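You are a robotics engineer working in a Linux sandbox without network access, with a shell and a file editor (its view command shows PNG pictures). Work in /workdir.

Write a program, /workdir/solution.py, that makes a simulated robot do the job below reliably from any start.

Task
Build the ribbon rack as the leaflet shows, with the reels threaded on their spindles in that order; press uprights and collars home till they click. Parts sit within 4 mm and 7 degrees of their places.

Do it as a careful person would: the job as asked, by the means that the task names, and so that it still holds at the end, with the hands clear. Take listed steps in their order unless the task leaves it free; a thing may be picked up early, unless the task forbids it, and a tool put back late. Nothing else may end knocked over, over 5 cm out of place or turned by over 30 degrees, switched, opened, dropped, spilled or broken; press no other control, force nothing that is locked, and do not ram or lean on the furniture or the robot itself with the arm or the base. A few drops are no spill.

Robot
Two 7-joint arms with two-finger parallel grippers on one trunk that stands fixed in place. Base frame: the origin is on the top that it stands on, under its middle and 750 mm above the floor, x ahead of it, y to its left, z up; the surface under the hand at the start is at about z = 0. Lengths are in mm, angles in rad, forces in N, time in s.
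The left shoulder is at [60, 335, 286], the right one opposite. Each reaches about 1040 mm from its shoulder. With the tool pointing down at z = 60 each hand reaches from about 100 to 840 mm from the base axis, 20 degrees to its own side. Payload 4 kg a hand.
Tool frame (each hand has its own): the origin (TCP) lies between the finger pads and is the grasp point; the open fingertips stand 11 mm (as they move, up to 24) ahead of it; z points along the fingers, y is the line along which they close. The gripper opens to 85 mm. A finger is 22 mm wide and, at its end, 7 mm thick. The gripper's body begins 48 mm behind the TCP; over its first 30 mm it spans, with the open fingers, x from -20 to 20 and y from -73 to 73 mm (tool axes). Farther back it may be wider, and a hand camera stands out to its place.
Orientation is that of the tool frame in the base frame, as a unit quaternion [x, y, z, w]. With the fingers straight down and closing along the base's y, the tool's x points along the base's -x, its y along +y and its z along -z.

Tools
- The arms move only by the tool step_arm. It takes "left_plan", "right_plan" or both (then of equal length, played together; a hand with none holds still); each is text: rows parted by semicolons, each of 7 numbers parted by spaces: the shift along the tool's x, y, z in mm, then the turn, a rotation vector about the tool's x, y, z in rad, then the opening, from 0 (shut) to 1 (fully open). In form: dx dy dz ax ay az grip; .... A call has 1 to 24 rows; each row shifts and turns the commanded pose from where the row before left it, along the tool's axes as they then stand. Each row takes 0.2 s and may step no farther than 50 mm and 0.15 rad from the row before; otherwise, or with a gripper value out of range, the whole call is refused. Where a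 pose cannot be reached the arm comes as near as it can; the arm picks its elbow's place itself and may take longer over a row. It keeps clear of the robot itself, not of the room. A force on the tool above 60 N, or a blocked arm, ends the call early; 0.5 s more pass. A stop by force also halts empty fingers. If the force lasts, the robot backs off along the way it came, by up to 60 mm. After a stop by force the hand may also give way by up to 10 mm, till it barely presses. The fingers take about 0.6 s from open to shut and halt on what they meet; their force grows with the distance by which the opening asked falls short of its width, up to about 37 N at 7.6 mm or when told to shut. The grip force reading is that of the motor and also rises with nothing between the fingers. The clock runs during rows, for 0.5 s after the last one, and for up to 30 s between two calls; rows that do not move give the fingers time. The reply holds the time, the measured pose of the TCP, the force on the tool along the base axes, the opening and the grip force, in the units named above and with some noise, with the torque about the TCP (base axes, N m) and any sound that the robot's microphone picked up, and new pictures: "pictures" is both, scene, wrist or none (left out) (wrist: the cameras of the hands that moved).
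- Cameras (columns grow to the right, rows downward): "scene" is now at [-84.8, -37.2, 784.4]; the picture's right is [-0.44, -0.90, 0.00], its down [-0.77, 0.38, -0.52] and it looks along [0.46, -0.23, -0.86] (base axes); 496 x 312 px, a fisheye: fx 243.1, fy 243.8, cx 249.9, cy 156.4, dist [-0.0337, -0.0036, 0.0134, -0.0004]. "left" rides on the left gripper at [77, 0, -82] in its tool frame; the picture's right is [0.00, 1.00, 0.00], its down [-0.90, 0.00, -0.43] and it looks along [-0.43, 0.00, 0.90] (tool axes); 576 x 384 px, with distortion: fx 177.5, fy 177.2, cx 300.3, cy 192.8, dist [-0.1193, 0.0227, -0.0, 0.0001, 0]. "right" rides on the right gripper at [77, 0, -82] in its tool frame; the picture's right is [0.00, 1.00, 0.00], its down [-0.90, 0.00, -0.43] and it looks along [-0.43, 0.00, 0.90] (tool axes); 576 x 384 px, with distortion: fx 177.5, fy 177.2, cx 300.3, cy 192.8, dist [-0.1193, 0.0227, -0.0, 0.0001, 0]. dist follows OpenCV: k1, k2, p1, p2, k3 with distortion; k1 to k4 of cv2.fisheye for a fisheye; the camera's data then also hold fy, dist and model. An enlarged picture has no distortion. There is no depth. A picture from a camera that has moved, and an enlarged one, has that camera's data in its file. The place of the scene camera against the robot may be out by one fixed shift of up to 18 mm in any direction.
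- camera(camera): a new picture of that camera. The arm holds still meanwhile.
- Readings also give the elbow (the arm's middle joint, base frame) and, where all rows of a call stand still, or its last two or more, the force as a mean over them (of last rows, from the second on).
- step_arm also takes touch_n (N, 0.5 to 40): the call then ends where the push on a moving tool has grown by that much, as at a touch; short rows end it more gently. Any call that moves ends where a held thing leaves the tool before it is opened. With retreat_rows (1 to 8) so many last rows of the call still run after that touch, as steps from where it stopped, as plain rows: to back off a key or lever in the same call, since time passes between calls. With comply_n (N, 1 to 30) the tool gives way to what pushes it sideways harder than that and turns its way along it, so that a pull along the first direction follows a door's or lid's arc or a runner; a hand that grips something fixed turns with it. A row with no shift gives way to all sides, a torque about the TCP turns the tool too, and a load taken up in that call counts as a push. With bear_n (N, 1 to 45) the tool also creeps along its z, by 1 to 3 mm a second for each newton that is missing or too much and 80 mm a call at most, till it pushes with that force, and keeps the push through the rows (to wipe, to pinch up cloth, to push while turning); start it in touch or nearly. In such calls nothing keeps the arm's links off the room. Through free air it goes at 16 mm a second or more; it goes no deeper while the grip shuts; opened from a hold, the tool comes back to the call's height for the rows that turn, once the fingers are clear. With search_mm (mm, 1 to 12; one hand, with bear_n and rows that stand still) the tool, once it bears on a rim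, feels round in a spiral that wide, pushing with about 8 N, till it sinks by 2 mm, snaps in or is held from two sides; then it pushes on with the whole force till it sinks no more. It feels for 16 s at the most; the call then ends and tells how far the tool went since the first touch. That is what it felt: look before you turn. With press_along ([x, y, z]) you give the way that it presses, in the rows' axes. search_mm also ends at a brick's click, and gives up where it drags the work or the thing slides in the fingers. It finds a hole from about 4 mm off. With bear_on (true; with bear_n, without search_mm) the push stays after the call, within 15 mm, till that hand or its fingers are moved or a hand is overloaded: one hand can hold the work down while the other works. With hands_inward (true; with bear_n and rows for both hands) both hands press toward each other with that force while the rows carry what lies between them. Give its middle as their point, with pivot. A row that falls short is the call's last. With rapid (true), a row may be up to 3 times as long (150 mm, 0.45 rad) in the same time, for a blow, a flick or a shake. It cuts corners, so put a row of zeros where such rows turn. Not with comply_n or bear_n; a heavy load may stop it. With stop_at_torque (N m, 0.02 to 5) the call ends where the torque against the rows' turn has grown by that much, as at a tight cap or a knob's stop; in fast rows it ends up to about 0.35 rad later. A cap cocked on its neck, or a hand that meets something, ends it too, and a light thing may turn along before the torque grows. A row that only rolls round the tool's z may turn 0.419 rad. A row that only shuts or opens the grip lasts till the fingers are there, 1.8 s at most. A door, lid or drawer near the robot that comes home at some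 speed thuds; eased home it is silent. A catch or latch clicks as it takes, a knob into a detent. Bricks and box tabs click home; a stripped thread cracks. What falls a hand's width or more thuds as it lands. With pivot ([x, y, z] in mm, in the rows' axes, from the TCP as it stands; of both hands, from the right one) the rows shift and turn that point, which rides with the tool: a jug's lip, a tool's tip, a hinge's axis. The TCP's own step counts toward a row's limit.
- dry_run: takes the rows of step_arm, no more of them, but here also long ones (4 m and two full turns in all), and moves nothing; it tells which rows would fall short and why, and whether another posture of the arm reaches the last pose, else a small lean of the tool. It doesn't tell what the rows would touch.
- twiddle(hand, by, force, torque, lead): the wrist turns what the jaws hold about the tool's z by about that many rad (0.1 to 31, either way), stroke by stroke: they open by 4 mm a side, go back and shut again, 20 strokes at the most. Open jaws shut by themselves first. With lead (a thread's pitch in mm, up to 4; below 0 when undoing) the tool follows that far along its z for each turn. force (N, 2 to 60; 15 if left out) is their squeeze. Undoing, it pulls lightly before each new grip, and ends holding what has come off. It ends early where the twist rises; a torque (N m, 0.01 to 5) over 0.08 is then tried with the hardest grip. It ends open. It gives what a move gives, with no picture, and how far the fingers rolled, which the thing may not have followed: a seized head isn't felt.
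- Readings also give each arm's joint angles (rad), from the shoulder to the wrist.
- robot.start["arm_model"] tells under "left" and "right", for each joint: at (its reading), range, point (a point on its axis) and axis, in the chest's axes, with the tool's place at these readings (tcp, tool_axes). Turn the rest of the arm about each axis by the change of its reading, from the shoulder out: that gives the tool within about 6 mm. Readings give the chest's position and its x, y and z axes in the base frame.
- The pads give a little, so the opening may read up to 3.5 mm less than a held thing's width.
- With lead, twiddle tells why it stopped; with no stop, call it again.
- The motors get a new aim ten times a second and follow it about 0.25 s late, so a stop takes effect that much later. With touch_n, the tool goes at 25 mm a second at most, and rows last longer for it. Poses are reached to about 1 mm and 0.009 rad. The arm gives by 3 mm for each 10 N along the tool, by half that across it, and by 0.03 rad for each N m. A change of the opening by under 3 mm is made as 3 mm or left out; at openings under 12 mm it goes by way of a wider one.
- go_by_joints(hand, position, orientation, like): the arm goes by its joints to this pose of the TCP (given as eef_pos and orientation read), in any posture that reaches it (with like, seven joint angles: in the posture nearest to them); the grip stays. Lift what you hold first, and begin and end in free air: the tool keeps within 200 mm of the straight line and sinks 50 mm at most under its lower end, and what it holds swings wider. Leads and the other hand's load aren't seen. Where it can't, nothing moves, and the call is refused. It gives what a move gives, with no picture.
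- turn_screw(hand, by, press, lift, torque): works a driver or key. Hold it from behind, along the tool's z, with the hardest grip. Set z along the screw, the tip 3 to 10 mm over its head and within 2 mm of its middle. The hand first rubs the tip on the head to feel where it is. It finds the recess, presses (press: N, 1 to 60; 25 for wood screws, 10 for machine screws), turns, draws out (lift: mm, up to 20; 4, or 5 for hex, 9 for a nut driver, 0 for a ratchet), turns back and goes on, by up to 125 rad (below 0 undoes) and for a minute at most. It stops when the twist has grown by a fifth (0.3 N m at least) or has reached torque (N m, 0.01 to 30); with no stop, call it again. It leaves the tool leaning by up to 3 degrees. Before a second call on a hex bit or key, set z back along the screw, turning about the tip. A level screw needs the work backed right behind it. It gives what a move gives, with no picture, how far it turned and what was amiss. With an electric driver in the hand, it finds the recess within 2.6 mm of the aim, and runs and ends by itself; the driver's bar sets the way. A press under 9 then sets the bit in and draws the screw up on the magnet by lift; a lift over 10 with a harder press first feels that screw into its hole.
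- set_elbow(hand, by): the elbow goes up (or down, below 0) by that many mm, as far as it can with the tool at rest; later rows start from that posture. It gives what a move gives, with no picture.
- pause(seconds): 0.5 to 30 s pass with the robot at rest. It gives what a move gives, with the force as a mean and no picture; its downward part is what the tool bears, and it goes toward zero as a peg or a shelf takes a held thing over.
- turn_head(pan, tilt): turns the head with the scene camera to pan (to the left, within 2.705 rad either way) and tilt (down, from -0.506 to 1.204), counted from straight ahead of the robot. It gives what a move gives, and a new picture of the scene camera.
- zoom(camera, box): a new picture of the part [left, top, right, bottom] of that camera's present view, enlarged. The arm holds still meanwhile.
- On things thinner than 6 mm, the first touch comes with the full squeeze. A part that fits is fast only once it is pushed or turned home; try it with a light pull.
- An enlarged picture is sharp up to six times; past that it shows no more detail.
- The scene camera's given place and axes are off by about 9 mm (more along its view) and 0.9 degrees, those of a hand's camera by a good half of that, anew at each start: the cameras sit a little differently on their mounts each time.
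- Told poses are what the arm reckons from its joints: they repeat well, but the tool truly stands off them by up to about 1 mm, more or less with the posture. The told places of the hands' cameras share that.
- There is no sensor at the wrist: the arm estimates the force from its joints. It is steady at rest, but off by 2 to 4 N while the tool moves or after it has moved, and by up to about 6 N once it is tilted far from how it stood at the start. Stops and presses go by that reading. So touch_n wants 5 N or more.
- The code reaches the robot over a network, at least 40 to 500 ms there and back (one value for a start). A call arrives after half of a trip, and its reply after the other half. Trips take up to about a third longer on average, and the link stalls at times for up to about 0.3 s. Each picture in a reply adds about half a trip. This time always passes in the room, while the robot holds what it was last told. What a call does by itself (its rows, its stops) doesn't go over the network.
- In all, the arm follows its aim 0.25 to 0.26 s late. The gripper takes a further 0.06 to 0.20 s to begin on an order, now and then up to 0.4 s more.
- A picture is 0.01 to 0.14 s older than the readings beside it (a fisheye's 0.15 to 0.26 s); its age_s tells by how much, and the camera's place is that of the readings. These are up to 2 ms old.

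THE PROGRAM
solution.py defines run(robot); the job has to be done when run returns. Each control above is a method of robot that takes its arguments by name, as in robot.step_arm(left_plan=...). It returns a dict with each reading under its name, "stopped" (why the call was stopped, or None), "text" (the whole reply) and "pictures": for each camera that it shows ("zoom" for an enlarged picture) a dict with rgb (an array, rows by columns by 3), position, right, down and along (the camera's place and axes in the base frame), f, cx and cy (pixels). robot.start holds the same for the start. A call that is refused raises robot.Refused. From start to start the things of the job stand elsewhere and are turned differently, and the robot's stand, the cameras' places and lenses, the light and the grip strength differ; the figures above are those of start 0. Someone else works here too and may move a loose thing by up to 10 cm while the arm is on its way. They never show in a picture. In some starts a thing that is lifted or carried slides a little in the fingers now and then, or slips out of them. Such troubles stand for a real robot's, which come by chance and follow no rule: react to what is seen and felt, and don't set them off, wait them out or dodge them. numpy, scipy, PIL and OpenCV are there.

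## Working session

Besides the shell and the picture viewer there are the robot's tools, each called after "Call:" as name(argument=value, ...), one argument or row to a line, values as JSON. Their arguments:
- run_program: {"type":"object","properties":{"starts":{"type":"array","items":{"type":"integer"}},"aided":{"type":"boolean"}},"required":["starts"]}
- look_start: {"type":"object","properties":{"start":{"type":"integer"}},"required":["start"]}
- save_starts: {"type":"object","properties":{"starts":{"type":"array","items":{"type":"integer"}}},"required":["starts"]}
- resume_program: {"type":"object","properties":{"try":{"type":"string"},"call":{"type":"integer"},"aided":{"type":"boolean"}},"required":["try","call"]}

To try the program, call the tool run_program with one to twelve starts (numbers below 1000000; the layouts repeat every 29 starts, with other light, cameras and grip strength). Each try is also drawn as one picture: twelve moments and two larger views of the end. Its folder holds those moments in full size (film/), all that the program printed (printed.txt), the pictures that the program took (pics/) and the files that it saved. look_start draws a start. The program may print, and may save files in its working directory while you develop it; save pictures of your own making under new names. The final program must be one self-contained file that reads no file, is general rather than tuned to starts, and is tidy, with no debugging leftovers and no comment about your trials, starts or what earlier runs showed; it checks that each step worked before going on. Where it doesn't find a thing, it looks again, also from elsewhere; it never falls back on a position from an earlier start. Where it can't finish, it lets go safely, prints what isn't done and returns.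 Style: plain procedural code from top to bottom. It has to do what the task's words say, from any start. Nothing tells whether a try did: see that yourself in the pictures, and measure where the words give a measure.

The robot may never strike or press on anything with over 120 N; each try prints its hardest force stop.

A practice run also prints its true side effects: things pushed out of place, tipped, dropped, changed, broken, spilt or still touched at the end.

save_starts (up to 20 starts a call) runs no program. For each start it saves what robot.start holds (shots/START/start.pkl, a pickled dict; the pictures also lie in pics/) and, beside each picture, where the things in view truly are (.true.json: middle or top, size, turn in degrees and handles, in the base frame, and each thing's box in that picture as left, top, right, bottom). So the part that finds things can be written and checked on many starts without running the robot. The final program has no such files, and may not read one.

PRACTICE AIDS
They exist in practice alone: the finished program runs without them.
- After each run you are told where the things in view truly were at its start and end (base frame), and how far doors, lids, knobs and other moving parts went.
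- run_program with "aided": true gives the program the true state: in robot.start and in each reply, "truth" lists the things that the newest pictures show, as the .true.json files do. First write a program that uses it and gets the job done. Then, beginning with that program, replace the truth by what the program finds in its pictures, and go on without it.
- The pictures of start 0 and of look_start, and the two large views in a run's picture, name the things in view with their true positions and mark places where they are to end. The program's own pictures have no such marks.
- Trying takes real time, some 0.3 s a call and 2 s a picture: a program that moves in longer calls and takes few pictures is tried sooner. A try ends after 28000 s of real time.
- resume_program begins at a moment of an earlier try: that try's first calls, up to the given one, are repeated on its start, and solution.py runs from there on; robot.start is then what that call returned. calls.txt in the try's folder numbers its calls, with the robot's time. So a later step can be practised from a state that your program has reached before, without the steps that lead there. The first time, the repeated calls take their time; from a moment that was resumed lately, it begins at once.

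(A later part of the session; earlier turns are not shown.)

```bash
cd /workdir; cat src/g_main.py src/z_dev.py; cat dev.py mk.py offc.py
```

```text
# ---------------------------------------------------------------- the job

def begin(robot):
    start = robot.start
    arms = {hand: {key: np.array(value) for key, value in model.items()} for hand, model in start['arm_model'].items()}
    STATE.update(robot=robot, reply=start, arms=arms, chest=np.array(start['chest position']),
                 clicks=0, popped=False, rounds=0, takes=[], failed=[], spindles={})
    STATE['shoulders'] = {hand: STATE['chest'] + model['point'][1] for hand, model in arms.items()}
    for hand in ('left', 'right'):
        lens = start['pictures'][hand]
        HANDS[hand] = {'aim': tool_pose(hand), 'axes': tool_pose(hand)[:3, :3], 'grip': 1.0, 'held': None, 'lens': lens,
                       'correction': np.eye(4), 'mount': inverse(tool_pose(hand)) @ camera_of(lens)}


def get_bearings():
    """Finds the large things, and learns from the base how the cameras sit on the hands."""
    for hand in HANDS:
        rise(hand, HIGH - HANDS[hand]['aim'][2, 3])
        park(hand)
    views = find_bench()
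    tray = PARTS['tray']
    for i in (0, 1):
        add_part(f'upright {i + 1}', 'upright', tray['pose'] @ pose((*HOLDER_SLOTS[i], HOLDER_TOP)), tray)
        add_part(f'spindle {i + 1}', 'spindle', tray['pose'] @ stand_seats()[i], tray)
    add_part('bar', 'bar', tray['pose'] @ pose(CRADLE) @ spun(Y, 90), tray)
    for name in (*UPPER_REELS, *LOWER_REELS, 'collar 1', 'collar 2'):
        lose(new_part(name, name.split()[0], pose()))
    for hand in ('left', 'right'):
        park(other_hand(hand))
        calibrate(hand)
    for name in ('tray', 'mat', 'leaflet'):
        if name in PARTS:
            move_part(PARTS[name], refit(PARTS[name], views, 16)[0])


def join(name, members):
    """From now on these parts count as one, which lies as the first of them does."""
    for member in members:
        del PARTS[member['name']]
    add_part(name, name, members[0]['pose'], members[0]['on'])['members'] = members


def remaining(kind):
    return [part for part in (*PARTS.values(), *LOST.values()) if part['kind'] == kind]


def set_uprights():
    base, heel = PARTS['base'], pose((0, SLOT_Y + 50, BASE_TOP - 12))
    way = [pose((0, y, z)) @ heel @ spun(X, -tilt) @ inverse(heel)
           for y, z, tilt in ((-3.5, 22, 6), (-3.5, 6, 6), (1.5, 6, 6), (1, 6, 0))]
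    members = [base]
    for seat in upright_seats()[::-1]:
        names = [part['name'] for part in remaining('upright') if part['on'] is not base]
        members.append(attempt(fill, place_on(base, seat, way, 5, click=True), names, ('right', 'left')))
    join('rack', members)


def stand_spindle(name):
    """Stands a spindle for this roll in the stand's inner hole, with room all round it, and returns it."""
    tray = PARTS['tray']
    place = place_on(tray, stand_seats()[0], [pose(26 * Z)], 6)
    foot = placed(tray['pose'] @ place['seat'], (0, 0, 30))
    spindle = STATE['spindles'].get(name) or min(
        remaining('spindle'), key=lambda part: distance_to(part, [foot], 500) + 1e3 * (part['name'] in LOST))
    STATE['spindles'][name] = fill(place, [spindle['name']], ('right', 'left'))
    for part in list(PARTS.values()):
        skin = placed(part['pose'], part['shape']['skin'])
        if part is not spindle and is_small(part) and distance_to(spindle, skin[skin[:, 2] > STAND_TOP + 8], 70) < 65:
            lay_aside(part)
    unpack(spindle)
    return spindle


def make_roll(name):
    """Threads the reels on a spindle and locks them with a collar."""
    spindle = attempt(stand_spindle, name)
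    members = [spindle]
    for colour in ROLLS[name]:
        depth = SPINDLE_TIP - reel_seat(colour)[2, 3] + reel_width(colour) / 2
        place = place_on(spindle, shifted(reel_seat(colour), 2 * Z), [pose((depth + 7) * Z)], 4, aside=55)
        members.append(attempt(fill, place, [colour], ('left', 'right')))
        members[-1]['pose'] = spindle['pose'] @ reel_seat(colour)
    place = place_on(spindle, pose((0, 0, SHOULDER + 5)), [pose(34 * Z)], 15, aside=40, click=True)
    members.append(attempt(fill, place, [collar['name'] for collar in remaining('collar')], ('right', 'left')))
    join(name, members)
    STATE['popped'] = False


def mount_roll(name):
    """Makes the roll and lays it in the rack; once more, should it come apart on the way."""
    for _ in range(3):
        make_roll(name)
        with suppress(CameApart):
            return lay_in_rack(name)
    raise Trouble(f'the {name} keeps coming apart')


def lay_in_rack(name):
    notch, middle, way = {'upper roll': (UPPER_NOTCH, 74.6, [(0, 0, 40)]),
                          'lower roll': (LOWER_NOTCH, 74.6, [(0, -14, 55), (0, 0, 6)]),
                          'bar': (BAR_NOTCH, 0, [(0, -10, 40), (0, 0, 6)])}[name]
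    place = place_on(PARTS['rack'], notch_seat(notch, middle), [pose(stop) for stop in way], 4)
    attempt(fill, place, [name], ('right', 'left'))


def check_rack():
    """Looks the rack over, and lays back in whatever has come out of its notches."""
    take_stock()
    for name in (*ROLLS, 'bar'):
        lay_in_rack(name)


def run(robot):
    begin(robot)
    steps = [('finding the parts', get_bearings), ('taking stock', take_stock), ('setting the uprights', set_uprights)]
    steps += [(f'threading and laying in the {name}', mount_roll, name) for name in ROLLS]
    steps += [('laying in the bar', lay_in_rack, 'bar'), ('the last look', check_rack)]
    try:
        while steps:
            steps[0][1](*steps[0][2:])
            del steps[0]
        print('The rack is built.')
    except Exception as trouble:    # whatever stops the job, the hands still have to let go safely
        print(f"Stopped, because {trouble}. Not done: {', '.join(step[0] for step in steps)}.")
    try:
        free_hands()
        for hand in HANDS:
            park(hand)
    except Exception as trouble:
        print(f'The hands are not parked: {trouble}.')


# ================================================================ development only
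import pickle, time, traceback, os
np.set_printoptions(precision=1, suppress=True, linewidth=200)
LOG = []; SHEET = []; CASES = []; CALLS = [0]
def log(*a): LOG.append(f"[{CALLS[0]} t{STATE['reply']['t']}] " + ' '.join(str(x) for x in a))
class Counting:
    def __init__(s, r): s.r = r; s.start = r.start; s.Refused = r.Refused
    def __getattr__(s, n):
        def f(**k):
            CALLS[0] += 1; r = getattr(s.r, n)(**k)
            if 'left_eef_pos' in r:
                h = k.get('hand') or ('left' if 'left_plan' in k else 'right')
                snd = [l for l in r['text'].split('\n') if not l.startswith(('t:', 'left', 'right', 'chest', 'head'))]
                opts = {a: b for a, b in k.items() if 'plan' not in a and a != 'hand'} if n == 'step_arm' else ''
                LOG.append(f"  {CALLS[0]} {n} {h} {k.get(h+'_plan','').count(';')+1}r {opts or ''} t{r['t']} p{r[h+'_eef_pos']} e{np.array(r[h+'_eef_pos'])-HANDS[h]['aim'][:3,3]} F{r[h+'_wrist_force']} w{r[h+'_gripper_width']} q{np.array(r[h+'_joint angles'])} {' '.join(snd)[:200]}")
            return r
        return f
def draw(view, part, frame, text):
    im = np.ascontiguousarray(np.clip(view['rgb'], 0, 255).astype(np.uint8))
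    for u, v in pixels(view, placed(frame, edges_in(view, part, frame)[:, :3])): cv2.circle(im, (int(u * 16), int(v * 16)), 14, (0, 255, 0), -1, cv2.LINE_AA, 4)
    cv2.putText(im, text, (3, 15), 0, 0.5, (0, 255, 255), 1)
    return im
def state_now():
    return {'PARTS': {n: {k: (v['name'] if k == 'on' and v else v) for k, v in p.items() if k not in ('shape', 'taken_from', 'seats', 'members')} for n, p in PARTS.items()},
            'HANDS': {h: {k: (v['name'] if k == 'held' and v else v) for k, v in s.items() if k != 'lens'} for h, s in HANDS.items()},
            'arms': STATE['arms'], 'shoulders': STATE['shoulders'], 'chest': STATE['chest'], 'calls': CALLS[0],
            'reply': {k: v for k, v in STATE['reply'].items() if k not in ('pictures', 'truth', 'arm_model')}}
PICS = []
def keep_case(tag, name=None, views=()):
    ids = []
    for v in views:
        if 'id' not in v:
            v['id'] = len(PICS); PICS.append(dict({k: x for k, x in v.items() if k != 'brass'}, rgb=cv2.imencode('.jpg', np.clip(v['rgb'] + .5, 0, 255).astype(np.uint8), [1, 97, cv2.IMWRITE_JPEG_SAMPLING_FACTOR, cv2.IMWRITE_JPEG_SAMPLING_FACTOR_444])[1]))
        ids.append(v['id'])
    CASES.append(dict(state_now(), tag=tag, name=name, views=ids)); return len(CASES) - 1
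def note(n, tag, part, before, frame, share, views):
    m = move_between(before, frame)
    text = f"{len(SHEET)} k{n} c{CALLS[0]} {tag} {part['name']} {share:.2f} d{m[:3]} r{np.degrees(m[3:])}"
    log('fit', text, 'at', frame[:3, 3])
    view = max(views, key=lambda v: len(edges_in(v, part, frame)))
    SHEET.append(cv2.imencode('.jpg', draw(view, part, frame, text)[..., ::-1], [1, 88])[1])
_refit, _check_held, _best_fit, _look_round, _find_bench, _choose_grip, _fit_camera = refit, check_held, best_fit, look_round, find_bench, choose_grip, fit_camera
LAST = {}
_fit_held = fit_held
def fit_held(part, view, slide):
    r = _fit_held(part, view, slide)
    if 'fit' not in LAST or r[1] > LAST['fit'][1]: LAST['fit'] = r; LAST['views'] = [view]
    return r
def refit(part, views, *a):
    n = keep_case('refit', part['name'], views); r = _refit(part, views, *a); note(n, 'rest', part, part['pose'], *r, views); return r
def check_held(hand):
    part = HANDS[hand]['held']; before = part['pose']; state = state_now(); LAST.pop('fit', None); r = _check_held(hand)
    n = keep_case('held', part['name'], LAST['views']); CASES[n].update(state); note(n, 'held', part, before, *LAST['fit'], LAST['views']); return r
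def look_round(*a):
    r = _look_round(*a); log('look_round case', keep_case('round', None, r), len(r)); return r
def find_bench():
    r = _find_bench(); log('bench case', keep_case('bench', None, r), {n: (p['pose'][:2, 3], round(yaw_of(p['pose']))) for n, p in PARTS.items()}); return r
def fit_camera(hand, part, views):
    n = keep_case('camera', hand, views); r = _fit_camera(hand, part, views); m = move_between(np.eye(4), HANDS[hand]['correction']); log('camera', n, hand, r, m[:3], np.degrees(m[3:]) * 10); return r
def choose_grip(part, place, hands):
    n = keep_case('grip', part['name']); CASES[n]['place'] = dict(place, on=place['on']['name']); t = time.process_time()
    h, g = _choose_grip(part, place, hands); log('grip case', n, part['name'], h, 'pitch', round(angle_between(g[:3, 2], -Z)), 'z', round(g[2, 3]), 'cpu', round(time.process_time() - t, 1)); return h, g
_look_closely, _look_down, _take_stock = look_closely, look_down, take_stock
def look_down(*a):
    r = _look_down(*a); LAST['down'] = LAST.get('down', []) + r; return r
def look_closely(part, ray):
    LAST['down'] = []; before = part['pose']; state = state_now(); r = _look_closely(part, ray)
    n = keep_case('close', part['name'], LAST['down']); CASES[n].update(state, ray=ray, before=before, kind=part['kind'])
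    for v in LAST['down']: note(n, 'close', part, before, part['pose'], fit(part, [v], freedom(2, 0.5), 2.0)[1], [v]); log('colour', colour_of(v, part) * (1, 100, 100))
    log('close', part['name'], r, len(LAST['down'])); return r
def take_stock():
    _take_stock(); log('stock', keep_case('stock'), 'LOST', list(LOST), {n: (placed(p['pose'], middle_of(p['shape'])).round().tolist(), round(angle_between(p['pose'][:3, 2], Z))) for n, p in PARTS.items() if is_small(p)})
_fit_fallen = fit_fallen
def fit_fallen(part, views, guesses):
    n = keep_case('fallen', part['name'], views); CASES[n].update(kind=part['kind'], spot=part.get('last_seen')); r = _fit_fallen(part, views, guesses)
    note(n, 'fallen ' + part['kind'].split()[-1], part, r[0], *r, views)
    if part['kind'] in THREADED: log('colours', colour_share(part, views, r[0][None]) * 100)
    return r
DROPS = {}
_travel = travel
def travel(hand, goal):
    part = HANDS[hand]['held']
    if part is not None and DROPS.get(part['name']) is not None:
        f = DROPS.pop(part['name']); found = route(hand, reading(hand, 'joint angles'), HANDS[hand]['aim'], goal, opening_now(hand), load_of(hand))
        play(hand, found[0][:max(1, round(f * len(found[0])))]); log('TEST DROP', part['name'], f, centre_of(part)); print('test drop', part['name'], centre_of(part).round())
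        set_opening(hand, grip_width(part) + 14); set_opening(hand, squeeze_for(part))
    return _travel(hand, goal)
_init = Trouble.__init__
def _logged(s, *a): log('TROUBLE', *a); _init(s, *a)
Trouble.__init__ = _logged
_run = globals().get('run')
def run(robot):
    robot = Counting(robot); t0 = time.time()
    try: dev(robot)
    except Exception:
        print(traceback.format_exc()[-600:]); print('\n'.join(l[:200] for l in LOG[-2:]))
    finally:
        print('cpu', round(time.process_time()))
        open('log.txt', 'w').write('\n'.join(LOG)); pickle.dump(SHEET, open('sheet.pkl', 'wb')); pickle.dump((CASES, PICS), open('cases.pkl', 'wb'))
import builtins, sys
def print(*a):
    builtins.print(*a); e = sys.exc_info()[1]
    if e is not None and not isinstance(e, (Trouble, CameApart)): builtins.print(traceback.format_exc()[-700:])
def dev(robot):
    _run(robot)
import sys,glob
# mk.py devfile | final
fs=sorted(glob.glob('src/[a-z]*_*.py'))
if sys.argv[1]=='final': s='\n\n'.join(open(f).read() for f in fs[:-1])
else: s='\n\n'.join(open(f).read() for f in fs)+'\n'+open(sys.argv[1]).read()
open('solution.py','w').write(s); compile(s,'s','exec'); print(len(s.splitlines()),'lines',[f[4:] for f in fs])
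exec(open('/workdir/off.py').read())
def load(run):
    global CASES,PICS
    CASES,PICS=pickle.load(open(sorted(glob.glob(f'/workdir/runs/{run}*'))[0]+'/cases.pkl','rb'))
    return CASES
def restore(c):
    PARTS.clear();HANDS.clear()
    STATE.update(arms=c['arms'],shoulders=c['shoulders'],chest=c['chest'],reply=c['reply'],clicks=0,failed=[],takes=[])
    for n,p in c['PARTS'].items(): PARTS[n]=dict({'doubts':0},**p,shape=shape_of(p['kind']))
    for p in PARTS.values(): p['on']=PARTS.get(p['on'])
    for h,s in c['HANDS'].items(): HANDS[h]=dict(s,held=PARTS.get(s['held']))
    return [dict(PICS[i],rgb=cv2.imdecode(PICS[i]['rgb'],1).astype(np.float32)) for i in c['views']]
def cases(tag): return [c for c in CASES if c['tag']==tag]
```

```bash
cd /workdir; cat src/c_vision.py
```

```text
# ---------------------------------------------------------------- pictures and model fitting

def camera_of(picture):
    axes = Rotation.from_matrix(np.array([picture['right'], picture['down'], picture['along']]).T).as_matrix()
    return pose(picture['position'], axes)


def eye_pose(view):
    return view['told'] @ HANDS[view['hand']]['correction']


def pixels(view, points):
    local = placed(inverse(eye_pose(view)), points)
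    return local[..., :2] / np.maximum(local[..., 2:], 1) * view['f'] + view['centre']


def snap(hand, points, margin=12.0):
    """An enlarged picture of these points from where the hand stands."""
    state = HANDS[hand]
    lens = state['lens']
    local = placed(inverse(tool_pose(hand) @ state['mount'] @ state['correction']), np.reshape(points, (-1, 3)))
    depth = np.maximum(local[:, 2:], 20)
    rays = np.clip(np.vstack([(local[:, :2] - margin) / depth, (local[:, :2] + margin) / depth]), (-1.7, -1.2), (1.7, 1.2))
    low, high = rays.min(0), rays.max(0)
    corners = np.array([low, high, (low[0], high[1]), (high[0], low[1])])
    r2 = (corners ** 2).sum(1, keepdims=True)
    spots = corners * (1 + lens['dist'][0] * r2 + lens['dist'][1] * r2 ** 2) * lens['f'] + (lens['cx'], lens['cy'])
    size = np.array(lens['rgb'].shape[1::-1])
    first = np.clip(spots.min(0), 0, size - 40)
    last = np.clip(spots.max(0), first + 40, size)
    picture = STATE['robot'].zoom(camera=hand, box=[int(v) for v in (*first, *np.ceil(last))])['pictures']['zoom']
    return view_of(hand, picture, tool_pose(hand), float(reading(hand, 'gripper_width')))


def view_of(hand, picture, tool, opening):
    rgb = np.asarray(picture['rgb'], np.float32)
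    return {'hand': hand, 'rgb': cv2.GaussianBlur(rgb, (0, 0), 0.8), 'told': camera_of(picture), 'f': picture['f'],
            'centre': np.array([picture['cx'], picture['cy']]), 'tool': tool, 'opening': round(float(opening))}


def suited(view, part):
    """The view as it shows the part best: from afar, the shiny bar stands out by how brassy each pixel is."""
    distance = gap(eye_pose(view), part['pose'])[0]
    if part['kind'] != 'bar' or distance < 340:
        return view
    if 'brass' not in view:
        _, green, blue = cv2.split(view['rgb'])
        highlight = cv2.getStructuringElement(cv2.MORPH_ELLIPSE, (2 * round(2.2 * view['f'] / distance) + 1,) * 2)
        brass = cv2.morphologyEx((green - blue) / (green + blue + 40), cv2.MORPH_CLOSE, highlight)
        view['brass'] = cv2.merge([100 + 80 * brass] * 3)
    return dict(view, rgb=view['brass'])


def outline_of(part):
    """Corners of the box round a part."""
    return placed(part['pose'], block(*np.c_[part['shape']['low'], part['shape']['high']].ravel()))


def sample(image, spots):
    flat = spots.reshape(-1, 2).astype(np.float32)
    rows = -(-len(flat) // 1024)
    grid = np.resize(flat, (rows, 1024, 2))
    values = cv2.remap(image, grid, None, cv2.INTER_LINEAR, borderMode=cv2.BORDER_REPLICATE)
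    return values.reshape(rows * 1024, -1)[:len(flat)].reshape(*spots.shape[:-1], -1)


def in_sight(view, points, but=None):
    """Which points lie in the picture and are hidden neither by the hand nor by a known part."""
    eye, spots = eye_pose(view)[:3, 3], pixels(view, points)
    seen = ((spots > 4) & (spots < np.array(view['rgb'].shape[1::-1]) - 5)).all(1)
    blockers = [(fingers_shape(view['opening']), view['tool'], 1.5)]
    blockers += [(part['shape'], part['pose'], -0.3) for part in PARTS.values() if part['name'] != but]
    for shape, frame, grow in blockers:
        if seen.any():
            seen[seen] = ~hidden_by(shape, frame, points[seen], eye, grow)
    return seen


@lru_cache(maxsize=None)
def fingers_shape(opening):
    return make_shape(hand_shape(opening)['pieces'][:8], spacing=0)


def edges_from(eye, shape, frame):
    """Edge samples of the shape, in its own axes, that face the eye."""
    local = placed(inverse(frame), eye)
    edges = [shape['edges']]
    for radius, z0, z1 in shape['rods']:
        if np.hypot(*local[:2]) > 1.5 * radius:
            half = np.arccos(radius / np.hypot(*local[:2]))
            for bearing in np.arctan2(local[1], local[0]) + np.array([-half, half]):
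                x, y = radius * np.cos(bearing), radius * np.sin(bearing)
                edges.append(line((x, y, z0), (x, y, z1), 3.0))
    edges = np.vstack(edges)
    across = np.linalg.norm(np.cross(unit(local - edges[:, :3]), edges[:, 3:]), axis=1) > 0.25
    return edges[across & ~hidden_by(shape, frame, placed(frame, edges[:, :3]), eye, -0.7)]


def edges_in(view, part, frame):
    """Edge samples of the part, in its own axes, that the view would show with the part at this pose."""
    edges = edges_from(eye_pose(view)[:3, 3], part['shape'], frame)
    return edges[in_sight(view, placed(frame, edges[:, :3]), part['name'])]


def edge_offsets(view, points, directions, reach):
    """For each edge sample: its pixel, its normal, how far along that the picture has an edge, and how clear that is."""
    spots = pixels(view, points)
    along = unit(pixels(view, points + 0.1 * directions) - spots)
    normal = along[:, ::-1] * (-1, 1)
    steps = np.arange(-reach - 1.5, reach + 1.6, 0.5)
    probes = (spots[:, None, None] + steps[:, None, None] * normal[:, None, None]
              + np.arange(-2, 3)[:, None] * along[:, None, None])
    profile = sample(view['rgb'], probes).mean(2)
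    slope = np.linalg.norm(profile[:, 2:] - profile[:, :-2], axis=2) * 11 / np.sqrt(profile.mean((1, 2))[:, None] + 8)
    before, here, after, steps = slope[:, :-2], slope[:, 1:-1], slope[:, 2:], steps[2:-2]
    merit = np.where((here >= before) & (here > after), np.sqrt(here) * np.exp(-(steps / reach) ** 2), 0)
    best = np.arange(len(points)), merit.argmax(1)
    offset = steps[best[1]] + 0.25 * (before[best] - after[best]) / (before[best] - 2 * here[best] + after[best] - 1e-9)
    clear = np.where(merit[best] > 0, np.clip((here[best] - 2) / 8, 0, 1), 0)
    return spots, normal, np.where(clear > 0, offset, 0), clear


def edge_terms(view, frame, edges, reach):
    """For each edge sample: its offset (px), weight, slope against a small move of the part, and clearness."""
    eye = eye_pose(view)
    points = placed(frame, edges[:, :3])
    local = placed(inverse(eye), points)
    reach = float(np.clip(reach * view['f'] / np.median(local[:, 2]), 2.0, 24.0))
    _, normal, offset, clear = edge_offsets(view, points, edges[:, 3:] @ frame[:3, :3].T, reach)
    slope = view['f'] / local[:, 2:] * np.c_[normal, -(normal * local[:, :2]).sum(1) / local[:, 2]] @ eye[:3, :3].T
    weight = clear / (1 + (offset / (0.35 * reach)) ** 2) ** 2
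    return offset, weight, np.c_[slope, np.cross(points - frame[:3, 3], slope)], clear


def chroma(hue, saturation):
    return saturation * np.exp(1j * np.radians(hue))


def colour_match(rgb, colour):
    hsv = cv2.cvtColor(rgb.reshape(-1, 1, 3) / 255, cv2.COLOR_RGB2HSV).reshape(rgb.shape)
    return np.exp(-np.abs((chroma(hsv[..., 0], hsv[..., 1]) - chroma(*COLOURS[colour][:2])) / 0.25) ** 2)


def colour_share(part, views, frames):
    """For each of these poses of threaded reels: how well the views show every reel's colour where that would be."""
    reels, shown, agreed = THREADED[part['kind']], 1.0, 0.0
    for view, colour in product(views, reels):
        heights = reel_seat(colour)[2, 3] + 1 + np.array([[-0.25], [0.25]]) * reel_width(colour)
        eyes = np.einsum('nij,ni->nj', frames[:, :3, :3], eye_pose(view)[:3, 3] - frames[:, :3, 3]) - heights.mean() * Z
        bearings = np.arctan2(eyes[:, 1], eyes[:, 0])[:, None, None] + np.array([-0.9, 0, 0.9])
        local = np.stack(np.broadcast_arrays(26 * np.cos(bearings), 26 * np.sin(bearings), heights), -1).reshape(-1, 6, 3)
        spots = pixels(view, local @ frames[:, :3, :3].transpose(0, 2, 1) + frames[:, None, :3, 3])
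        weight = ((spots > 0) & (spots < view['rgb'].shape[1::-1])).all(-1) * (1 - unit(eyes)[:, 2:] ** 2) / len(reels)
        agreed += (weight * colour_match(sample(view['rgb'], spots), colour)).sum(1)
        shown += weight.sum(1)
    return agreed / shown


def nudged(frame, move):
    return pose(frame[:3, 3] + move[:3], turn(move[3:]) @ frame[:3, :3])


def jolted(part, frames, count, shift, degrees):
    """So many poses of the part, each one of these with a random jolt about its middle."""
    random, middle = np.random.default_rng(0), pose(middle_of(part['shape']))
    frames = np.resize(frames, (count, 4, 4)) @ middle
    turns = Rotation.from_rotvec(random.normal(0, np.radians(degrees), (count, 3)))
    frames[:, :3, :3] = turns.as_matrix() @ frames[:, :3, :3]
    frames[:, :3, 3] += random.normal(0, shift, (count, 3))
    return frames @ inverse(middle)


def move_between(start, end):
    return np.r_[end[:3, 3] - start[:3, 3], turn_of(end[:3, :3] @ start[:3, :3].T)]


def freedom(shift, degrees, axes=np.eye(3), pivot=(0, 0, 0)):
    """How firmly a fit holds to its first guess: the spread along and about these axes, at a pivot off the origin."""
    spread = np.r_[np.broadcast_to(shift, 3), np.radians(np.broadcast_to(degrees, 3))]
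    lever = np.eye(6)
    lever[:3, 3:] = np.cross(np.eye(3), pivot).T
    scaled = np.kron(np.eye(2), axes.T) @ lever / spread[:, None]
    return scaled.T @ scaled


def fit(part, views, firm, reach=4.0, guess=None):
    """Fits the part's edges to the views. Returns its pose and the share of its edges that the pictures bear out."""
    guess = part['pose'] if guess is None else guess
    frame, shown, slack = guess, [], 1.1 if part['kind'] in THREADED else 0.5
    for i, now in enumerate(np.r_[np.geomspace(reach, slack + 0.1, 7), slack + 0.1]):
        if i % 3 == 0:
            shown = [(suited(view, part), edges_in(view, part, frame)) for view in views]
            shown = [(view, edges) for view, edges in shown if len(edges) > 7]
        normal = firm.copy()
        pull = -firm @ move_between(guess, frame)
        agreed = []
        for view, edges in shown:
            offset, weight, slope, clear = edge_terms(view, frame, edges, now)
            weight = weight * 0.5 * min(1.0, 0.8 / now)
            normal += slope.T @ (slope * weight[:, None])
            pull += slope.T @ (offset * weight)
            allowed = np.maximum(1.2, slack * np.linalg.norm(slope[:, :3], axis=1))
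            agreed.append(np.minimum(1, 2 * clear) / (1 + np.abs(offset / allowed) ** 4))
        if not agreed:
            return guess, 0.0
        frame = nudged(frame, np.linalg.solve(normal, pull))
    return frame, float(np.concatenate(agreed).mean())


def edge_field(image, blur):
    """For each pixel the doubled direction of its colour edge, up to 1 long, smeared over blur pixels."""
    soft = np.sqrt(image + 8) * 22
    dx, dy = cv2.Sobel(soft, cv2.CV_32F, 1, 0) / 8, cv2.Sobel(soft, cv2.CV_32F, 0, 1) / 8
    xx, yy, xy = (dx * dx).sum(2), (dy * dy).sum(2), (dx * dy).sum(2)
    field = np.dstack([xx - yy, 2 * xy]) / (xx + yy + 40)[..., None]
    return cv2.GaussianBlur(field, (0, 0), blur)


def across_doubled(along):
    """What the edge field holds on edges that run along these directions."""
    return np.stack([along[..., 1] ** 2 - along[..., 0] ** 2, -2 * along[..., 0] * along[..., 1]], -1)


def distinct(part, frames, count, apart):
    """The first so many of these poses of the part that lie this far apart."""
    marks, chosen = (part['shape']['low'], part['shape']['high']), []
    for frame in frames:
        if len(chosen) < count and all(np.abs(placed(frame, marks) - placed(other, marks)).max() > apart for other in chosen):
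            chosen.append(frame)
    return chosen


def best_guesses(part, views, guesses, blur=1.5, count=3, apart=4.0):
    """Of many poses close to the part's, the few whose edges agree best with the views."""
    guesses = np.reshape(guesses, (-1, 4, 4))
    score = np.zeros(len(guesses))
    for view in views:
        edges = edges_in(view, part, part['pose'])
        if len(edges) < 8:
            continue
        edges = edges[::-(-len(edges) // 150)]
        scale = view['f'] / np.linalg.norm(placed(part['pose'], edges[:, :3].mean(0)) - eye_pose(view)[:3, 3])
        field = edge_field(suited(view, part)['rgb'], max(1.0, blur * scale))
        points = edges[:, :3] @ guesses[:, :3, :3].transpose(0, 2, 1) + guesses[:, None, :3, 3]
        spots = pixels(view, points)
        along = unit(pixels(view, points + 0.1 * edges[:, 3:] @ guesses[:, :3, :3].transpose(0, 2, 1)) - spots)
        score += (sample(field, spots) * across_doubled(along)).sum(2).mean(1)
    return distinct(part, guesses[np.argsort(-score)[:400]], count, apart)


def best_fit(part, views, firm, guesses, reach=3.0):
    return max((fit(part, views, firm, reach, guess) for guess in guesses), key=lambda found: found[1])


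def near(frame, reach=8.0, step=2.0, yaws=(0,), heights=(0,)):
    """The pose, shifted and turned about the vertical in small steps."""
    steps = np.arange(-reach, reach + 0.1, step)
    turned = [nudged(frame, np.radians([0, 0, 0, 0, 0, yaw])) for yaw in yaws]
    return [shifted(each, (x, y, z)) for each in turned for x in steps for y in steps for z in heights]


def line_of_sight(view, part):
    """The step towards the camera that raises the part by 1 mm."""
    ray = eye_pose(view)[:3, 3] - centre_of(part)
    return ray / ray[2]


def look_alikes(part, ray):
    """Poses of a loose part that differ in height, slant or end for end, and look much the same along the ray."""
    middle, leans = pose(middle_of(part['shape'])), np.linspace(-0.6, 0.6, 11)
    frame = part['pose'] @ middle
    if abs(frame[2, 2]) < 0.7:
        flips = (pose(), spun(X, 180)) if part['kind'] == 'spindle' else (pose(),)
        turned = [pointed(each, each[:3, 2] + lean * ray) @ flip for each in near(frame, 0, 1, range(-6, 7, 3))
                  for lean in np.linspace(-0.18, 0.18, 7) for flip in flips]
        leaned = [each @ pose((0, 0, z)) for each in turned for z in range(-36, 37, 3)]
    else:
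        top = pose(part['shape']['high'] * Z)
        leaned = [pointed(frame @ top, (x, y, 1)) @ inverse(pivot) for x in leans for y in leans for pivot in (top, pose())]
    slides = np.array([pose(up * ray) for up in range(-8, 25, 4)])
    return (slides[:, None] @ np.array(leaned) @ inverse(middle)).reshape(-1, 4, 4)


def above_ground(part, frames):
    """At which of these poses the part's core lies clear of the table and of the large things."""
    shape = part['shape']
    core = middle_of(shape) + np.linspace(-0.4, 0.4, 9)[:, None] * (shape['high'] - shape['low']) * Z
    points = (core @ frames[:, :3, :3].transpose(0, 2, 1) + frames[:, None, :3, 3]).reshape(-1, 3)
    clear = points[:, 2] > -1
    for other in PARTS.values():
        if other['kind'] in ('tray', 'mat', 'base', 'rack'):
            clear &= distances_to(other, points) > -1
    return clear.reshape(len(frames), -1).all(1)


def fit_loose(part, views, ray):
    """Fits a part whose height and slant are hardly known. Returns its pose and the share borne out."""
    guesses, fits = look_alikes(part, ray), [(part['pose'], 0.0)]
    for rough in best_guesses(part, views, guesses[above_ground(part, guesses)], 1.5, 8, 4):
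        for guess in best_guesses(part, views, near(rough, 3, 1.5, (-1, 0, 1), (-3, 0, 3)), 0.8, 1):
            fits.append(fit(part, views, freedom(6, 6), 3.0, guess))
    return max(fits, key=lambda found: found[1] * above_ground(part, found[0][None])[0])


def fit_camera(hand, part, views):
    """Fits the camera's true place on the hand, and the pose of a part on the table. Returns whether the views agree."""
    guess, sightings = part['pose'], []
    for view in views:
        guesses = best_guesses(part, [view], near(guess, 18, 2, (-1.5, 0, 1.5), (-12, -8, -4, 0, 4, 8, 12)), count=6, apart=3)
        frame, share = best_fit(part, [view], freedom(20, 3), guesses)
        if share > 0.8:
            sightings.append((view['told'], inverse(eye_pose(view)) @ frame))
    if len(sightings) < 4:
        return False

    def misfit(move):
        frame, correction = nudged(guess, move[:6]), nudged(np.eye(4), move[6:])
        errors = [move_between(frame, told @ correction @ seen) / np.repeat((0.4, 0.005), 3) for told, seen in sightings]
        return np.concatenate(errors + [move / (30, 30, 0.1, 1e-4, 1e-4, 1, 4, 4, 4, 0.006, 0.006, 0.006)])

    best = least_squares(misfit, np.zeros(12), loss='soft_l1', x_scale='jac')
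    part['pose'], HANDS[hand]['correction'] = nudged(guess, best.x[:6]), nudged(np.eye(4), best.x[6:])
    return np.sqrt(np.mean(best.fun ** 2)) < 2
```

```bash
cd /workdir; grep -v '^  ' runs/031_start124/log.txt | cut -c1-200 | head -70; ls runs/031_start124; cat off.py; cat sh2.py
```

```text
[12 t30.1] bench case 0 {'base': (array([535.2, -74.2]), 11), 'tray': (array([ 537. , -309.3]), 90), 'mat': (array([539.1, 212.2]), 0), 'leaflet': (array([322.2, -62.8]), 92)}
[27 t58.8] camera 1 left True [-2.7  1.2  0. ] [-0.2  0.   0. ]
[43 t92.4] camera 2 right True [-1.4  2.1  2.4] [0.5 1.8 0.5]
[43 t92.4] fit 0 k3 c43 rest tray 0.96 d[ 2.3 -0.2 -0. ] r[ 0.   0.  -0.1] at [ 539.3 -309.5   -0. ]
[43 t92.4] fit 1 k4 c43 rest mat 0.78 d[-1.3 -2.   0.3] r[-0.   0.   0.3] at [537.8 210.2   0.3]
[43 t92.4] fit 2 k5 c43 rest leaflet 0.94 d[ 2.9 -0.5  0.1] r[-0.  -0.   0.1] at [325.1 -63.3   1.9]
[61 t129.2] look_round case 6 8
[61 t129.2] fit 3 k7 c61 rest base 0.77 d[-1.   0.2  0.1] r[-0.  -0.  -0.1] at [538.3 -74.6   0.1]
[61 t129.2] fit 4 k8 c61 rest tray 0.83 d[1.2 0.6 0. ] r[ 0.  -0.   0.1] at [ 540.5 -308.9    0. ]
[61 t129.2] fit 5 k9 c61 rest mat 0.92 d[1.8 1.1 0.2] r[-0.   0.  -0.3] at [539.6 211.3   0.5]
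[61 t129.2] fit 6 k10 c61 rest upright 1 0.81 d[1.1 0.5 0.3] r[-0. -0. -0.] at [ 483.5 -344.2   21.3]
[61 t129.2] fit 7 k11 c61 rest spindle 1 0.41 d[-0. -0.  0.] r[ 0.8 -0.2 -0. ] at [ 479.2 -274.7    9.1]
[61 t129.2] fit 8 k12 c61 rest spindle 1 0.48 d[-0.1  0.  -0. ] r[ 1.1  2.2 -0. ] at [ 479.2 -274.6    9.1]
[61 t129.2] fit 9 k13 c61 rest spindle 1 0.19 d[-0.1  0.  -0. ] r[ 1.1 -2.9 -0. ] at [ 479.1 -274.7    9.1]
[61 t129.2] fit 10 k14 c61 rest upright 2 0.88 d[1.1 0.6 0.2] r[-0.  -0.  -0.1] at [ 483.7 -404.    21.1]
[61 t129.2] fit 11 k15 c61 rest spindle 2 0.86 d[0.5 0.  0. ] r[-0.1 -0.1 -0. ] at [ 479.6 -214.7    9.1]
[61 t129.2] fit 12 k16 c61 rest bar 0.00 d[1.2 0.  0. ] r[-0.  -0.   0.2] at [ 650.5 -309.3   23.9]
[61 t129.2] fit 13 k17 c61 rest bar 0.01 d[-0.3 -0.  -0. ] r[-0. -0.  0.] at [ 649.1 -309.3   23.9]
[61 t129.2] fit 14 k18 c61 rest spindle 1 0.41 d[-0. -0.  0.] r[ 0.8 -0.2 -0. ] at [ 479.2 -274.7    9.1]
[61 t129.2] fit 15 k19 c61 rest spindle 1 0.48 d[-0.1  0.  -0. ] r[ 1.1  2.2 -0. ] at [ 479.2 -274.6    9.1]
[61 t129.2] fit 16 k20 c61 rest spindle 1 0.19 d[-0.1  0.  -0. ] r[ 1.1 -2.9 -0. ] at [ 479.1 -274.7    9.1]
[70 t144.5] fit 17 k21 c70 rest spindle 1 0.23 d[-0.1 -0.  -0. ] r[1. 3. 0.] at [ 479.2 -274.7    9.1]
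[70 t144.5] fit 18 k22 c70 rest spindle 1 0.13 d[-0.1 -0.  -0. ] r[0.6 0.7 0. ] at [ 479.2 -274.7    9.1]
[70 t144.5] fit 19 k23 c70 rest spindle 1 0.14 d[-0. -0. -0.] r[ 2.9 -1.8 -0. ] at [ 479.2 -274.7    9.1]
[70 t144.5] fit 20 k24 c70 rest bar 0.00 d[1.2 0.  0. ] r[-0.  -0.   0.2] at [ 650.5 -309.3   23.9]
[70 t144.5] fit 21 k25 c70 rest bar 0.01 d[-0.3 -0.  -0. ] r[-0. -0.  0.] at [ 649.1 -309.3   23.9]
[76 t153.1] fit 22 k26 c76 rest bar 0.04 d[0.7 0.2 0. ] r[-0. -0.  1.] at [ 650.1 -309.    23.9]
[76 t153.1] fit 23 k27 c76 rest bar 0.05 d[0.4 0.  0. ] r[-0. -0.  0.] at [ 649.7 -309.3   23.9]
[76 t153.1] fit 24 k28 c76 rest bar 0.08 d[-0.4 -0.   0. ] r[-0.  -0.   0.1] at [ 648.9 -309.3   23.9]
[76 t153.1] fit 25 k29 c76 rest green 0.95 d[-0.3 -0.9 -5. ] r[-9.8  0.5 -0. ] at [454.1 296.7  18. ]
[76 t153.1] fit 26 k30 c76 rest orange 0.98 d[ 0.1  0.  -0.4] r[-0.5  0.6  2. ] at [626.3 296.6  18. ]
[76 t153.1] fit 27 k31 c76 rest red 0.96 d[-0.1 -0.  -0.6] r[ 0.5 -0.3 -0.3] at [396.6 197.5  14.7]
[76 t153.1] fit 28 k32 c76 rest pink 0.94 d[-0.9  0.2 -3.9] r[-1.8  8.1  2.1] at [540.3 296.5  20.5]
[76 t153.1] fit 29 k33 c76 rest teal 0.93 d[-1.2 -0.2 -4.9] r[ 1.7 10.  -0.2] at [547.2 199.5  20.5]
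[76 t153.1] fit 30 k34 c76 rest purple 0.98 d[-0.8  0.1 -1.1] r[-0.3  2.8  0.4] at [397.9  90.6  17.4]
[76 t153.1] fit 31 k35 c76 rest yellow 0.98 d[-0.6  0.4 -6.4] r[-4.8 11.9  0.3] at [540.5 124.1  18. ]
[76 t153.1] fit 32 k36 c76 rest white 0.97 d[ 1.1  0.8 -0.9] r[ 2.1 -1.4  0. ] at [705.8 -94.5  12.5]
[76 t153.1] fit 33 k37 c76 rest blue 0.96 d[ 0.5  0.1 -0.6] r[-1.4 -0.9 -2. ] at [688.9 199.2  13.9]
[80 t176.2] fit 34 k38 c80 rest spindle 1 0.90 d[ 0.   0.1 -0.1] r[0.3 0.1 0.1] at [ 620.  -460.    16.6]
[80 t176.2] fit 35 k39 c80 close spindle 1 0.94 d[-2.1  0.1  0.6] r[-1.7 -0.5 -0.9] at [ 620.  -460.    16.6]
[80 t176.2] colour [40.3 34.3 65.6]
[80 t176.2] fit 36 k39 c80 close spindle 1 0.91 d[-2.1  0.1  0.6] r[-1.7 -0.5 -0.9] at [ 620.  -460.    16.6]
[80 t176.2] colour [38.6 38.9 56.3]
[80 t176.2] close spindle 1 True 2
[86 t203.8] fit 37 k40 c86 rest bar 0.89 d[-0.4  0.1  0.3] r[0. 0. 0.] at [ 442.5 -456.3    7.4]
[86 t203.8] fit 38 k41 c86 close bar 0.90 d[ 0.3  0.2 -7.6] r[-0.  -0.  -1.1] at [ 442.5 -456.3    7.4]
[86 t203.8] colour [43.2 68.1 51.9]
[86 t203.8] fit 39 k41 c86 close bar 0.92 d[ 0.3  0.2 -7.6] r[-0.  -0.  -1.1] at [ 442.5 -456.3    7.4]
[86 t203.8] colour [41.7 68.2 46.8]
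[86 t203.8] close bar True 2
[92 t223.5] fit 40 k42 c92 rest collar 1 0.90 d[ 0.2  0.1 -0.6] r[ 4.1 -0.4  1.9] at [ 570.3 -214.3   13.2]
[92 t223.5] fit 41 k43 c92 close collar 1 0.91 d[0.1 2.6 2.2] r[-0.   0.   3.1] at [ 570.3 -214.3   13.2]
[92 t223.5] colour [182.5   2.5  31.9]
[92 t223.5] fit 42 k43 c92 close collar 1 0.90 d[0.1 2.6 2.2] r[-0.   0.   3.1] at [ 570.3 -214.3   13.2]
[92 t223.5] colour [154.2   2.1  28.8]
[92 t223.5] close collar 1 True 2
[102 t252.3] fit 43 k44 c102 rest collar 2 0.84 d[ 0.3 -0.1 -0.6] r[-0.6 -1.6 -1.8] at [ 692.3 -397.4    9.1]
[102 t252.3] fit 44 k45 c102 close collar 2 0.88 d[ 2.4 -0.9 -1.9] r[-0.  15.2  0.4] at [ 692.3 -397.4    9.1]
[102 t252.3] colour [203.5   4.4  20.5]
[102 t252.3] fit 45 k45 c102 close collar 2 0.88 d[ 2.4 -0.9 -1.9] r[-0.  15.2  0.4] at [ 692.3 -397.4    9.1]
[102 t252.3] colour [142.8   3.3  18.1]
[102 t252.3] close collar 2 True 2
[102 t252.3] stock 46 LOST [] {'upright 1': ([482.0, -345.0, 69.0], 0), 'upright 2': ([483.0, -405.0, 69.0], 0), 'spindle 2': ([479.0, -215.0, 84.0], 0), 'green': ([454.0, 297.0, 18.0], 0), 'orange': 
[102 t252.3] grip case 47 upright 1 right pitch 15 z 66 cpu 0.7
[107 t263.7] fit 46 k48 c107 rest tray 0.97 d[ 2.1  0.1 -0.3] r[-0.  -0.1  0.2] at [ 541.4 -309.4   -0.3]
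[107 t263.7] fit 47 k49 c107 rest upright 1 0.84 d[ 0.1 -0.4  0.4] r[ 0.   0.  -0.2] at [ 484.7 -345.1   21. ]
[114 t281.7] fit 48 k50 c114 held upright 1 0.76 d[-0.5  0.2  1. ] r[0.4 0.1 0. ] at [604.2 -64.3  53.1]
[115 t281.7] fit 49 k51 c115 rest base 0.75 d[-0.3 -0.6 -0. ] r[ 0.1 -0.1  0.1] at [539.  -75.3  -0. ]
[123 t292.8] fit 50 k52 c123 held upright 1 0.85 d[ 0.3 -1.7  2.3] r[-2.6 -0.5  0. ] at [604.3 -66.9  54.7]
[124 t292.8] fit 51 k53 c124 rest base 0.75 d[-0.4 -0.4  0.2] r[ 0.  -0.   0.1] at [538.6 -75.8   0.2]
calls.txt
cases.pkl
film
film.png
log.txt
pics
printed.txt
sheet.pkl
solution.py
"""offline helpers: loads the src pieces"""
import glob,pickle,json,time,sys
for f in sorted(glob.glob('/workdir/src/[a-y]*_*.py')): exec(compile(open(f).read(),f,'exec'))
np.set_printoptions(precision=2,suppress=True,linewidth=160)
def draw(view,parts,sc=1):
    im=np.ascontiguousarray(np.clip(view['rgb'],0,255).astype(np.uint8))
    im=cv2.resize(im,None,fx=sc,fy=sc,interpolation=cv2.INTER_CUBIC)
    for p in parts:
        e=edges_in(view,p,p['pose'])
        for u,v in pixels(view,placed(p['pose'],e[:,:3])):
            cv2.circle(im,(int(((u+.5)*sc-.5)*16),int(((v+.5)*sc-.5)*16)),16,(0,255,0),-1,cv2.LINE_AA,4)
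    return im
def sheet(ims,cols,out='/tmp/m.png',sc=1):
    h=max(i.shape[0] for i in ims);w=max(i.shape[1] for i in ims)
    ims=[np.pad(i,((0,h-i.shape[0]),(0,w-i.shape[1]),(0,0))) for i in ims]
    while len(ims)%cols: ims.append(ims[0]*0)
    M=np.vstack([np.hstack(ims[i:i+cols]) for i in range(0,len(ims),cols)])
    if sc!=1: M=cv2.resize(M,None,fx=sc,fy=sc,interpolation=cv2.INTER_AREA if sc<1 else cv2.INTER_CUBIC)
    cv2.imwrite(out,M[...,::-1])
import sys,pickle,cv2,numpy as np,glob
# sh2.py cols scale run:idx,idx ...
cols=int(sys.argv[1]);sc=float(sys.argv[2]);ims=[]
for a in sys.argv[3:]:
    r,idx=a.split(':');S=pickle.load(open(glob.glob(f'runs/{r}')[0]+'/sheet.pkl','rb'))
    ims+=[cv2.resize(cv2.imdecode(S[int(i)],1),(int(576*sc),int(384*sc)),interpolation=cv2.INTER_AREA if sc<1 else cv2.INTER_CUBIC) for i in idx.split(',')]
while len(ims)%cols: ims.append(ims[0]*0)
cv2.imwrite('/tmp/m.png',np.vstack([np.hstack(ims[i:i+cols]) for i in range(0,len(ims),cols)]))
```

```bash
cd /workdir; cat src/da_survey.py; grep -n "base" src/a_shapes.py
```

```text
# ---------------------------------------------------------------- finding things

def on_plane(view, spots, height):
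    """Where the rays through these pixels meet the level plane at this height."""
    eye = eye_pose(view)
    rays = np.c_[(np.reshape(spots, (-1, 2)) - view['centre']) / view['f'], np.ones(np.size(spots) // 2)] @ eye[:3, :3].T
    return eye[:3, 3] + rays * (height - eye[2, 3]) / np.minimum(rays[:, 2:], -0.2)


def matches(view, shape, turns, height, scale, count, apart):
    """The best matches of the shape's outline from above, turned in each of these ways, at this height in the view."""
    rows, columns = view['rgb'].shape[:2]
    corners = on_plane(view, [(0, 0), (columns, 0), (0, rows), (columns, rows)], height)[:, :2]
    low, high = np.maximum(corners.min(0), WORK_AREA[0]), np.minimum(corners.max(0), WORK_AREA[1])
    grid = np.stack(np.meshgrid(np.arange(low[0], high[0], scale), np.arange(low[1], high[1], scale), height), -1)[:, :, 0]
    few = grid[::4, ::4]
    seen = in_sight(view, few.reshape(-1, 3)).reshape(few.shape[:2]).astype(np.float32)
    field = edge_field(sample(view['rgb'], pixels(view, grid)), 1.0) * cv2.resize(seen, grid.shape[1::-1])[..., None]
    best, best_turn = np.full(grid.shape[:2], -1.0, np.float32), np.zeros(grid.shape[:2], int)
    for i, frame in enumerate(turns):
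        edges = edges_from(1e4 * Z, shape, frame)
        spots = np.round(placed(frame, edges[:, :3])[:, :2] / scale).astype(int)
        along = unit(edges[:, 3:] @ frame[:2, :3].T)
        half = np.abs(spots).max(0)
        kernel = np.zeros((*(2 * half[::-1] + 1), 2), np.float32)
        np.add.at(kernel, tuple((spots + half).T[::-1]), across_doubled(along) / len(edges))
        score = sum(cv2.filter2D(field[..., k], -1, kernel[..., k], borderType=cv2.BORDER_CONSTANT) for k in (0, 1))
        best_turn[score > best] = i
        best = np.maximum(best, score)
    size = 2 * int(apart / scale) + 1
    peaks = np.argwhere(best >= cv2.dilate(best, np.ones((size, size))))
    peaks = peaks[np.argsort(-best[tuple(peaks.T)])[:count]]
    return [(float(best[r, c]), shifted(turns[best_turn[r, c]], grid[r, c] * (1, 1, 0))) for r, c in peaks]


def find_flat(kind, views, height, yaws, spins=(0,)):
    """Adds the best match for a large flat thing that lies apart from the known ones. Returns the view that shows it."""
    found = [(0.55, None, None)]
    for view in views:
        for _, frame in matches(view, shape_of(kind), [spun(Z, yaw) for yaw in yaws], height, 3.0, 4, 30):
            for spin in spins if all(gap(frame, part['pose'])[0] > 150 for part in PARTS.values()) else ():
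                part = new_part(kind, kind, frame @ spun(Z, spin))
                part['pose'], share = fit(part, [view], freedom((20, 20, 8), (1, 1, 5)), 6.0)
                seen = len(edges_in(view, part, part['pose'])) / len(part['shape']['edges'])
                found.append((share * seen ** 0.3, view, part['pose']))
    _, view, frame = max(found, key=lambda each: each[0])
    if view is not None:
        if kind == 'base':
            strips = [placed(frame, line((-70, y, BASE_TOP + 1), (70, y, BASE_TOP + 1))[:, :3]) for y in (-82, 82)]
            front, back = (np.median(sample(view['rgb'], pixels(view, strip)), axis=0) for strip in strips)
            frame = frame if front[1] / front[0] > back[1] / back[0] else frame @ spun(Z, 180)
        add_part(kind, kind, pose(frame[:3, 3] * (1, 1, 0)) @ spun(Z, yaw_of(frame)))
    return view


def bench_axes():
    """Midway between tray and mat, with x from the tray to the mat."""
    tray, mat = PARTS['tray']['pose'][:3, 3], PARTS['mat']['pose'][:3, 3]
    return pose((tray + mat) / 2 * (1, 1, 0)) @ spun(Z, np.degrees(np.arctan2(mat[1] - tray[1], mat[0] - tray[0])))


def on_bench(points):
    """Whether the points lie well within the table's far edge."""
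    return placed(inverse(bench_axes()), points)[:, 1].min() > -175


def find_leaflet(views):
    """The leaflet's easel, where there is one, stands between the work and the robot."""
    bench, found = bench_axes(), []
    part = new_part('leaflet', 'leaflet', bench @ pose((0, 220, 0)))
    guesses = [bench @ pose((x, y, 0)) @ spun(Z, yaw)
               for x in range(-150, 151, 6) for y in range(160, 300, 4) for yaw in range(-12, 13, 2)]
    for view in views:
        closest = best_guesses(part, [view], guesses, 4.0, 5, 12)
        found.append(best_fit(part, [view], freedom((20, 20, 5), (1, 1, 3)), closest, 8.0))
    frame, share = max(found, key=lambda each: each[1])
    if share > 0.45:
        add_part('leaflet', 'leaflet', frame)


def look_down(spot, regions, height=HIGH, margin=0):
    """Pictures of regions (sets of points), taken from above the spot, with the hand at this height or higher."""
    for height in np.arange(height, HIGH + 1, 30):
        goal = lookout(spot[:3, 3], (height + 82) / np.cos(np.radians(9)), yaw_of(spot) - 90, 9)
        stretch = {hand: np.linalg.norm(placed(goal, (0, 0, -309)) - STATE['shoulders'][hand]) for hand in HANDS}
        for hand in sorted(HANDS, key=lambda hand: abs(stretch[hand] - 560)):
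            if stretch[hand] < 730 and clearance([goal], 85) > 20:
                park(other_hand(hand))
                if HANDS[hand]['grip'] < 1:
                    set_opening(hand, 85)
                with suppress(Trouble):
                    if travel(hand, goal):
                        return [snap(hand, region, margin) for region in regions]
    return []


def tile(spot, y, width, depth):
    return placed(spot, block(-width / 2, width / 2, y - depth / 2, y + depth / 2, 10, 10))


def find_bench():
    """Finds base, tray, mat and leaflet, from more and more places. Returns the pictures."""
    views = []
    for spots in (((480, -230), (450, 130)), ((560, -80), (330, 60)), ((330, -300), (500, 330))):
        for x, y in spots:
            spot = pose((x, y, 0)) @ spun(Z, 90)
            views += look_down(spot, [tile(spot, 0, 800, 530)])
        for kind, height, most, spins in (('base', BASE_TOP, 180, (0, 180)), ('tray', MAT_TOP, 180, (0, 180)),
                                          ('mat', MAT_TOP, 90, (0,))):
            if kind not in PARTS and find_flat(kind, views, height, range(0, most, 2), spins) is None:
                break
        else:
            find_leaflet(views)
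            return views
    raise Trouble('base, tray and mat were not all found')


def look_round(again):
    """Pictures of the bench; each time again from other places, and also of its far corners if a part is missing."""
    x, y = ((0, 0), (70, 40), (-70, -40), (-20, 70))[again % 4]
    spots = [(-360, 0), (-160, 0), (110, 0), (300, 0)]
    spots = [(-380, 200), *spots, (380, 200)] if again and LOST else spots
    spots = [bench_axes() @ pose((along + x, back + y, 0)) for along, back in spots]
    if gap(HANDS['left']['aim'], bench_axes())[0] < gap(HANDS['right']['aim'], bench_axes())[0]:
        spots.reverse()
    return [view for spot in spots for view in look_down(spot, [tile(spot, y, 430, 286) for y in (-110, 110)])]
5:Lengths are in mm. Poses are 4 x 4 matrices in the base frame. Round parts have their axis along z.
221:    if kind == 'base':
261:        return united(shape_of('base'), [(shape_of('upright'), seat) for seat in upright_seats()])
367:    return part['kind'] not in ('base', 'rack', 'tray', 'mat', 'leaflet')
415:    """The height of the top that lies under each point: table, mat, tray or base."""
```

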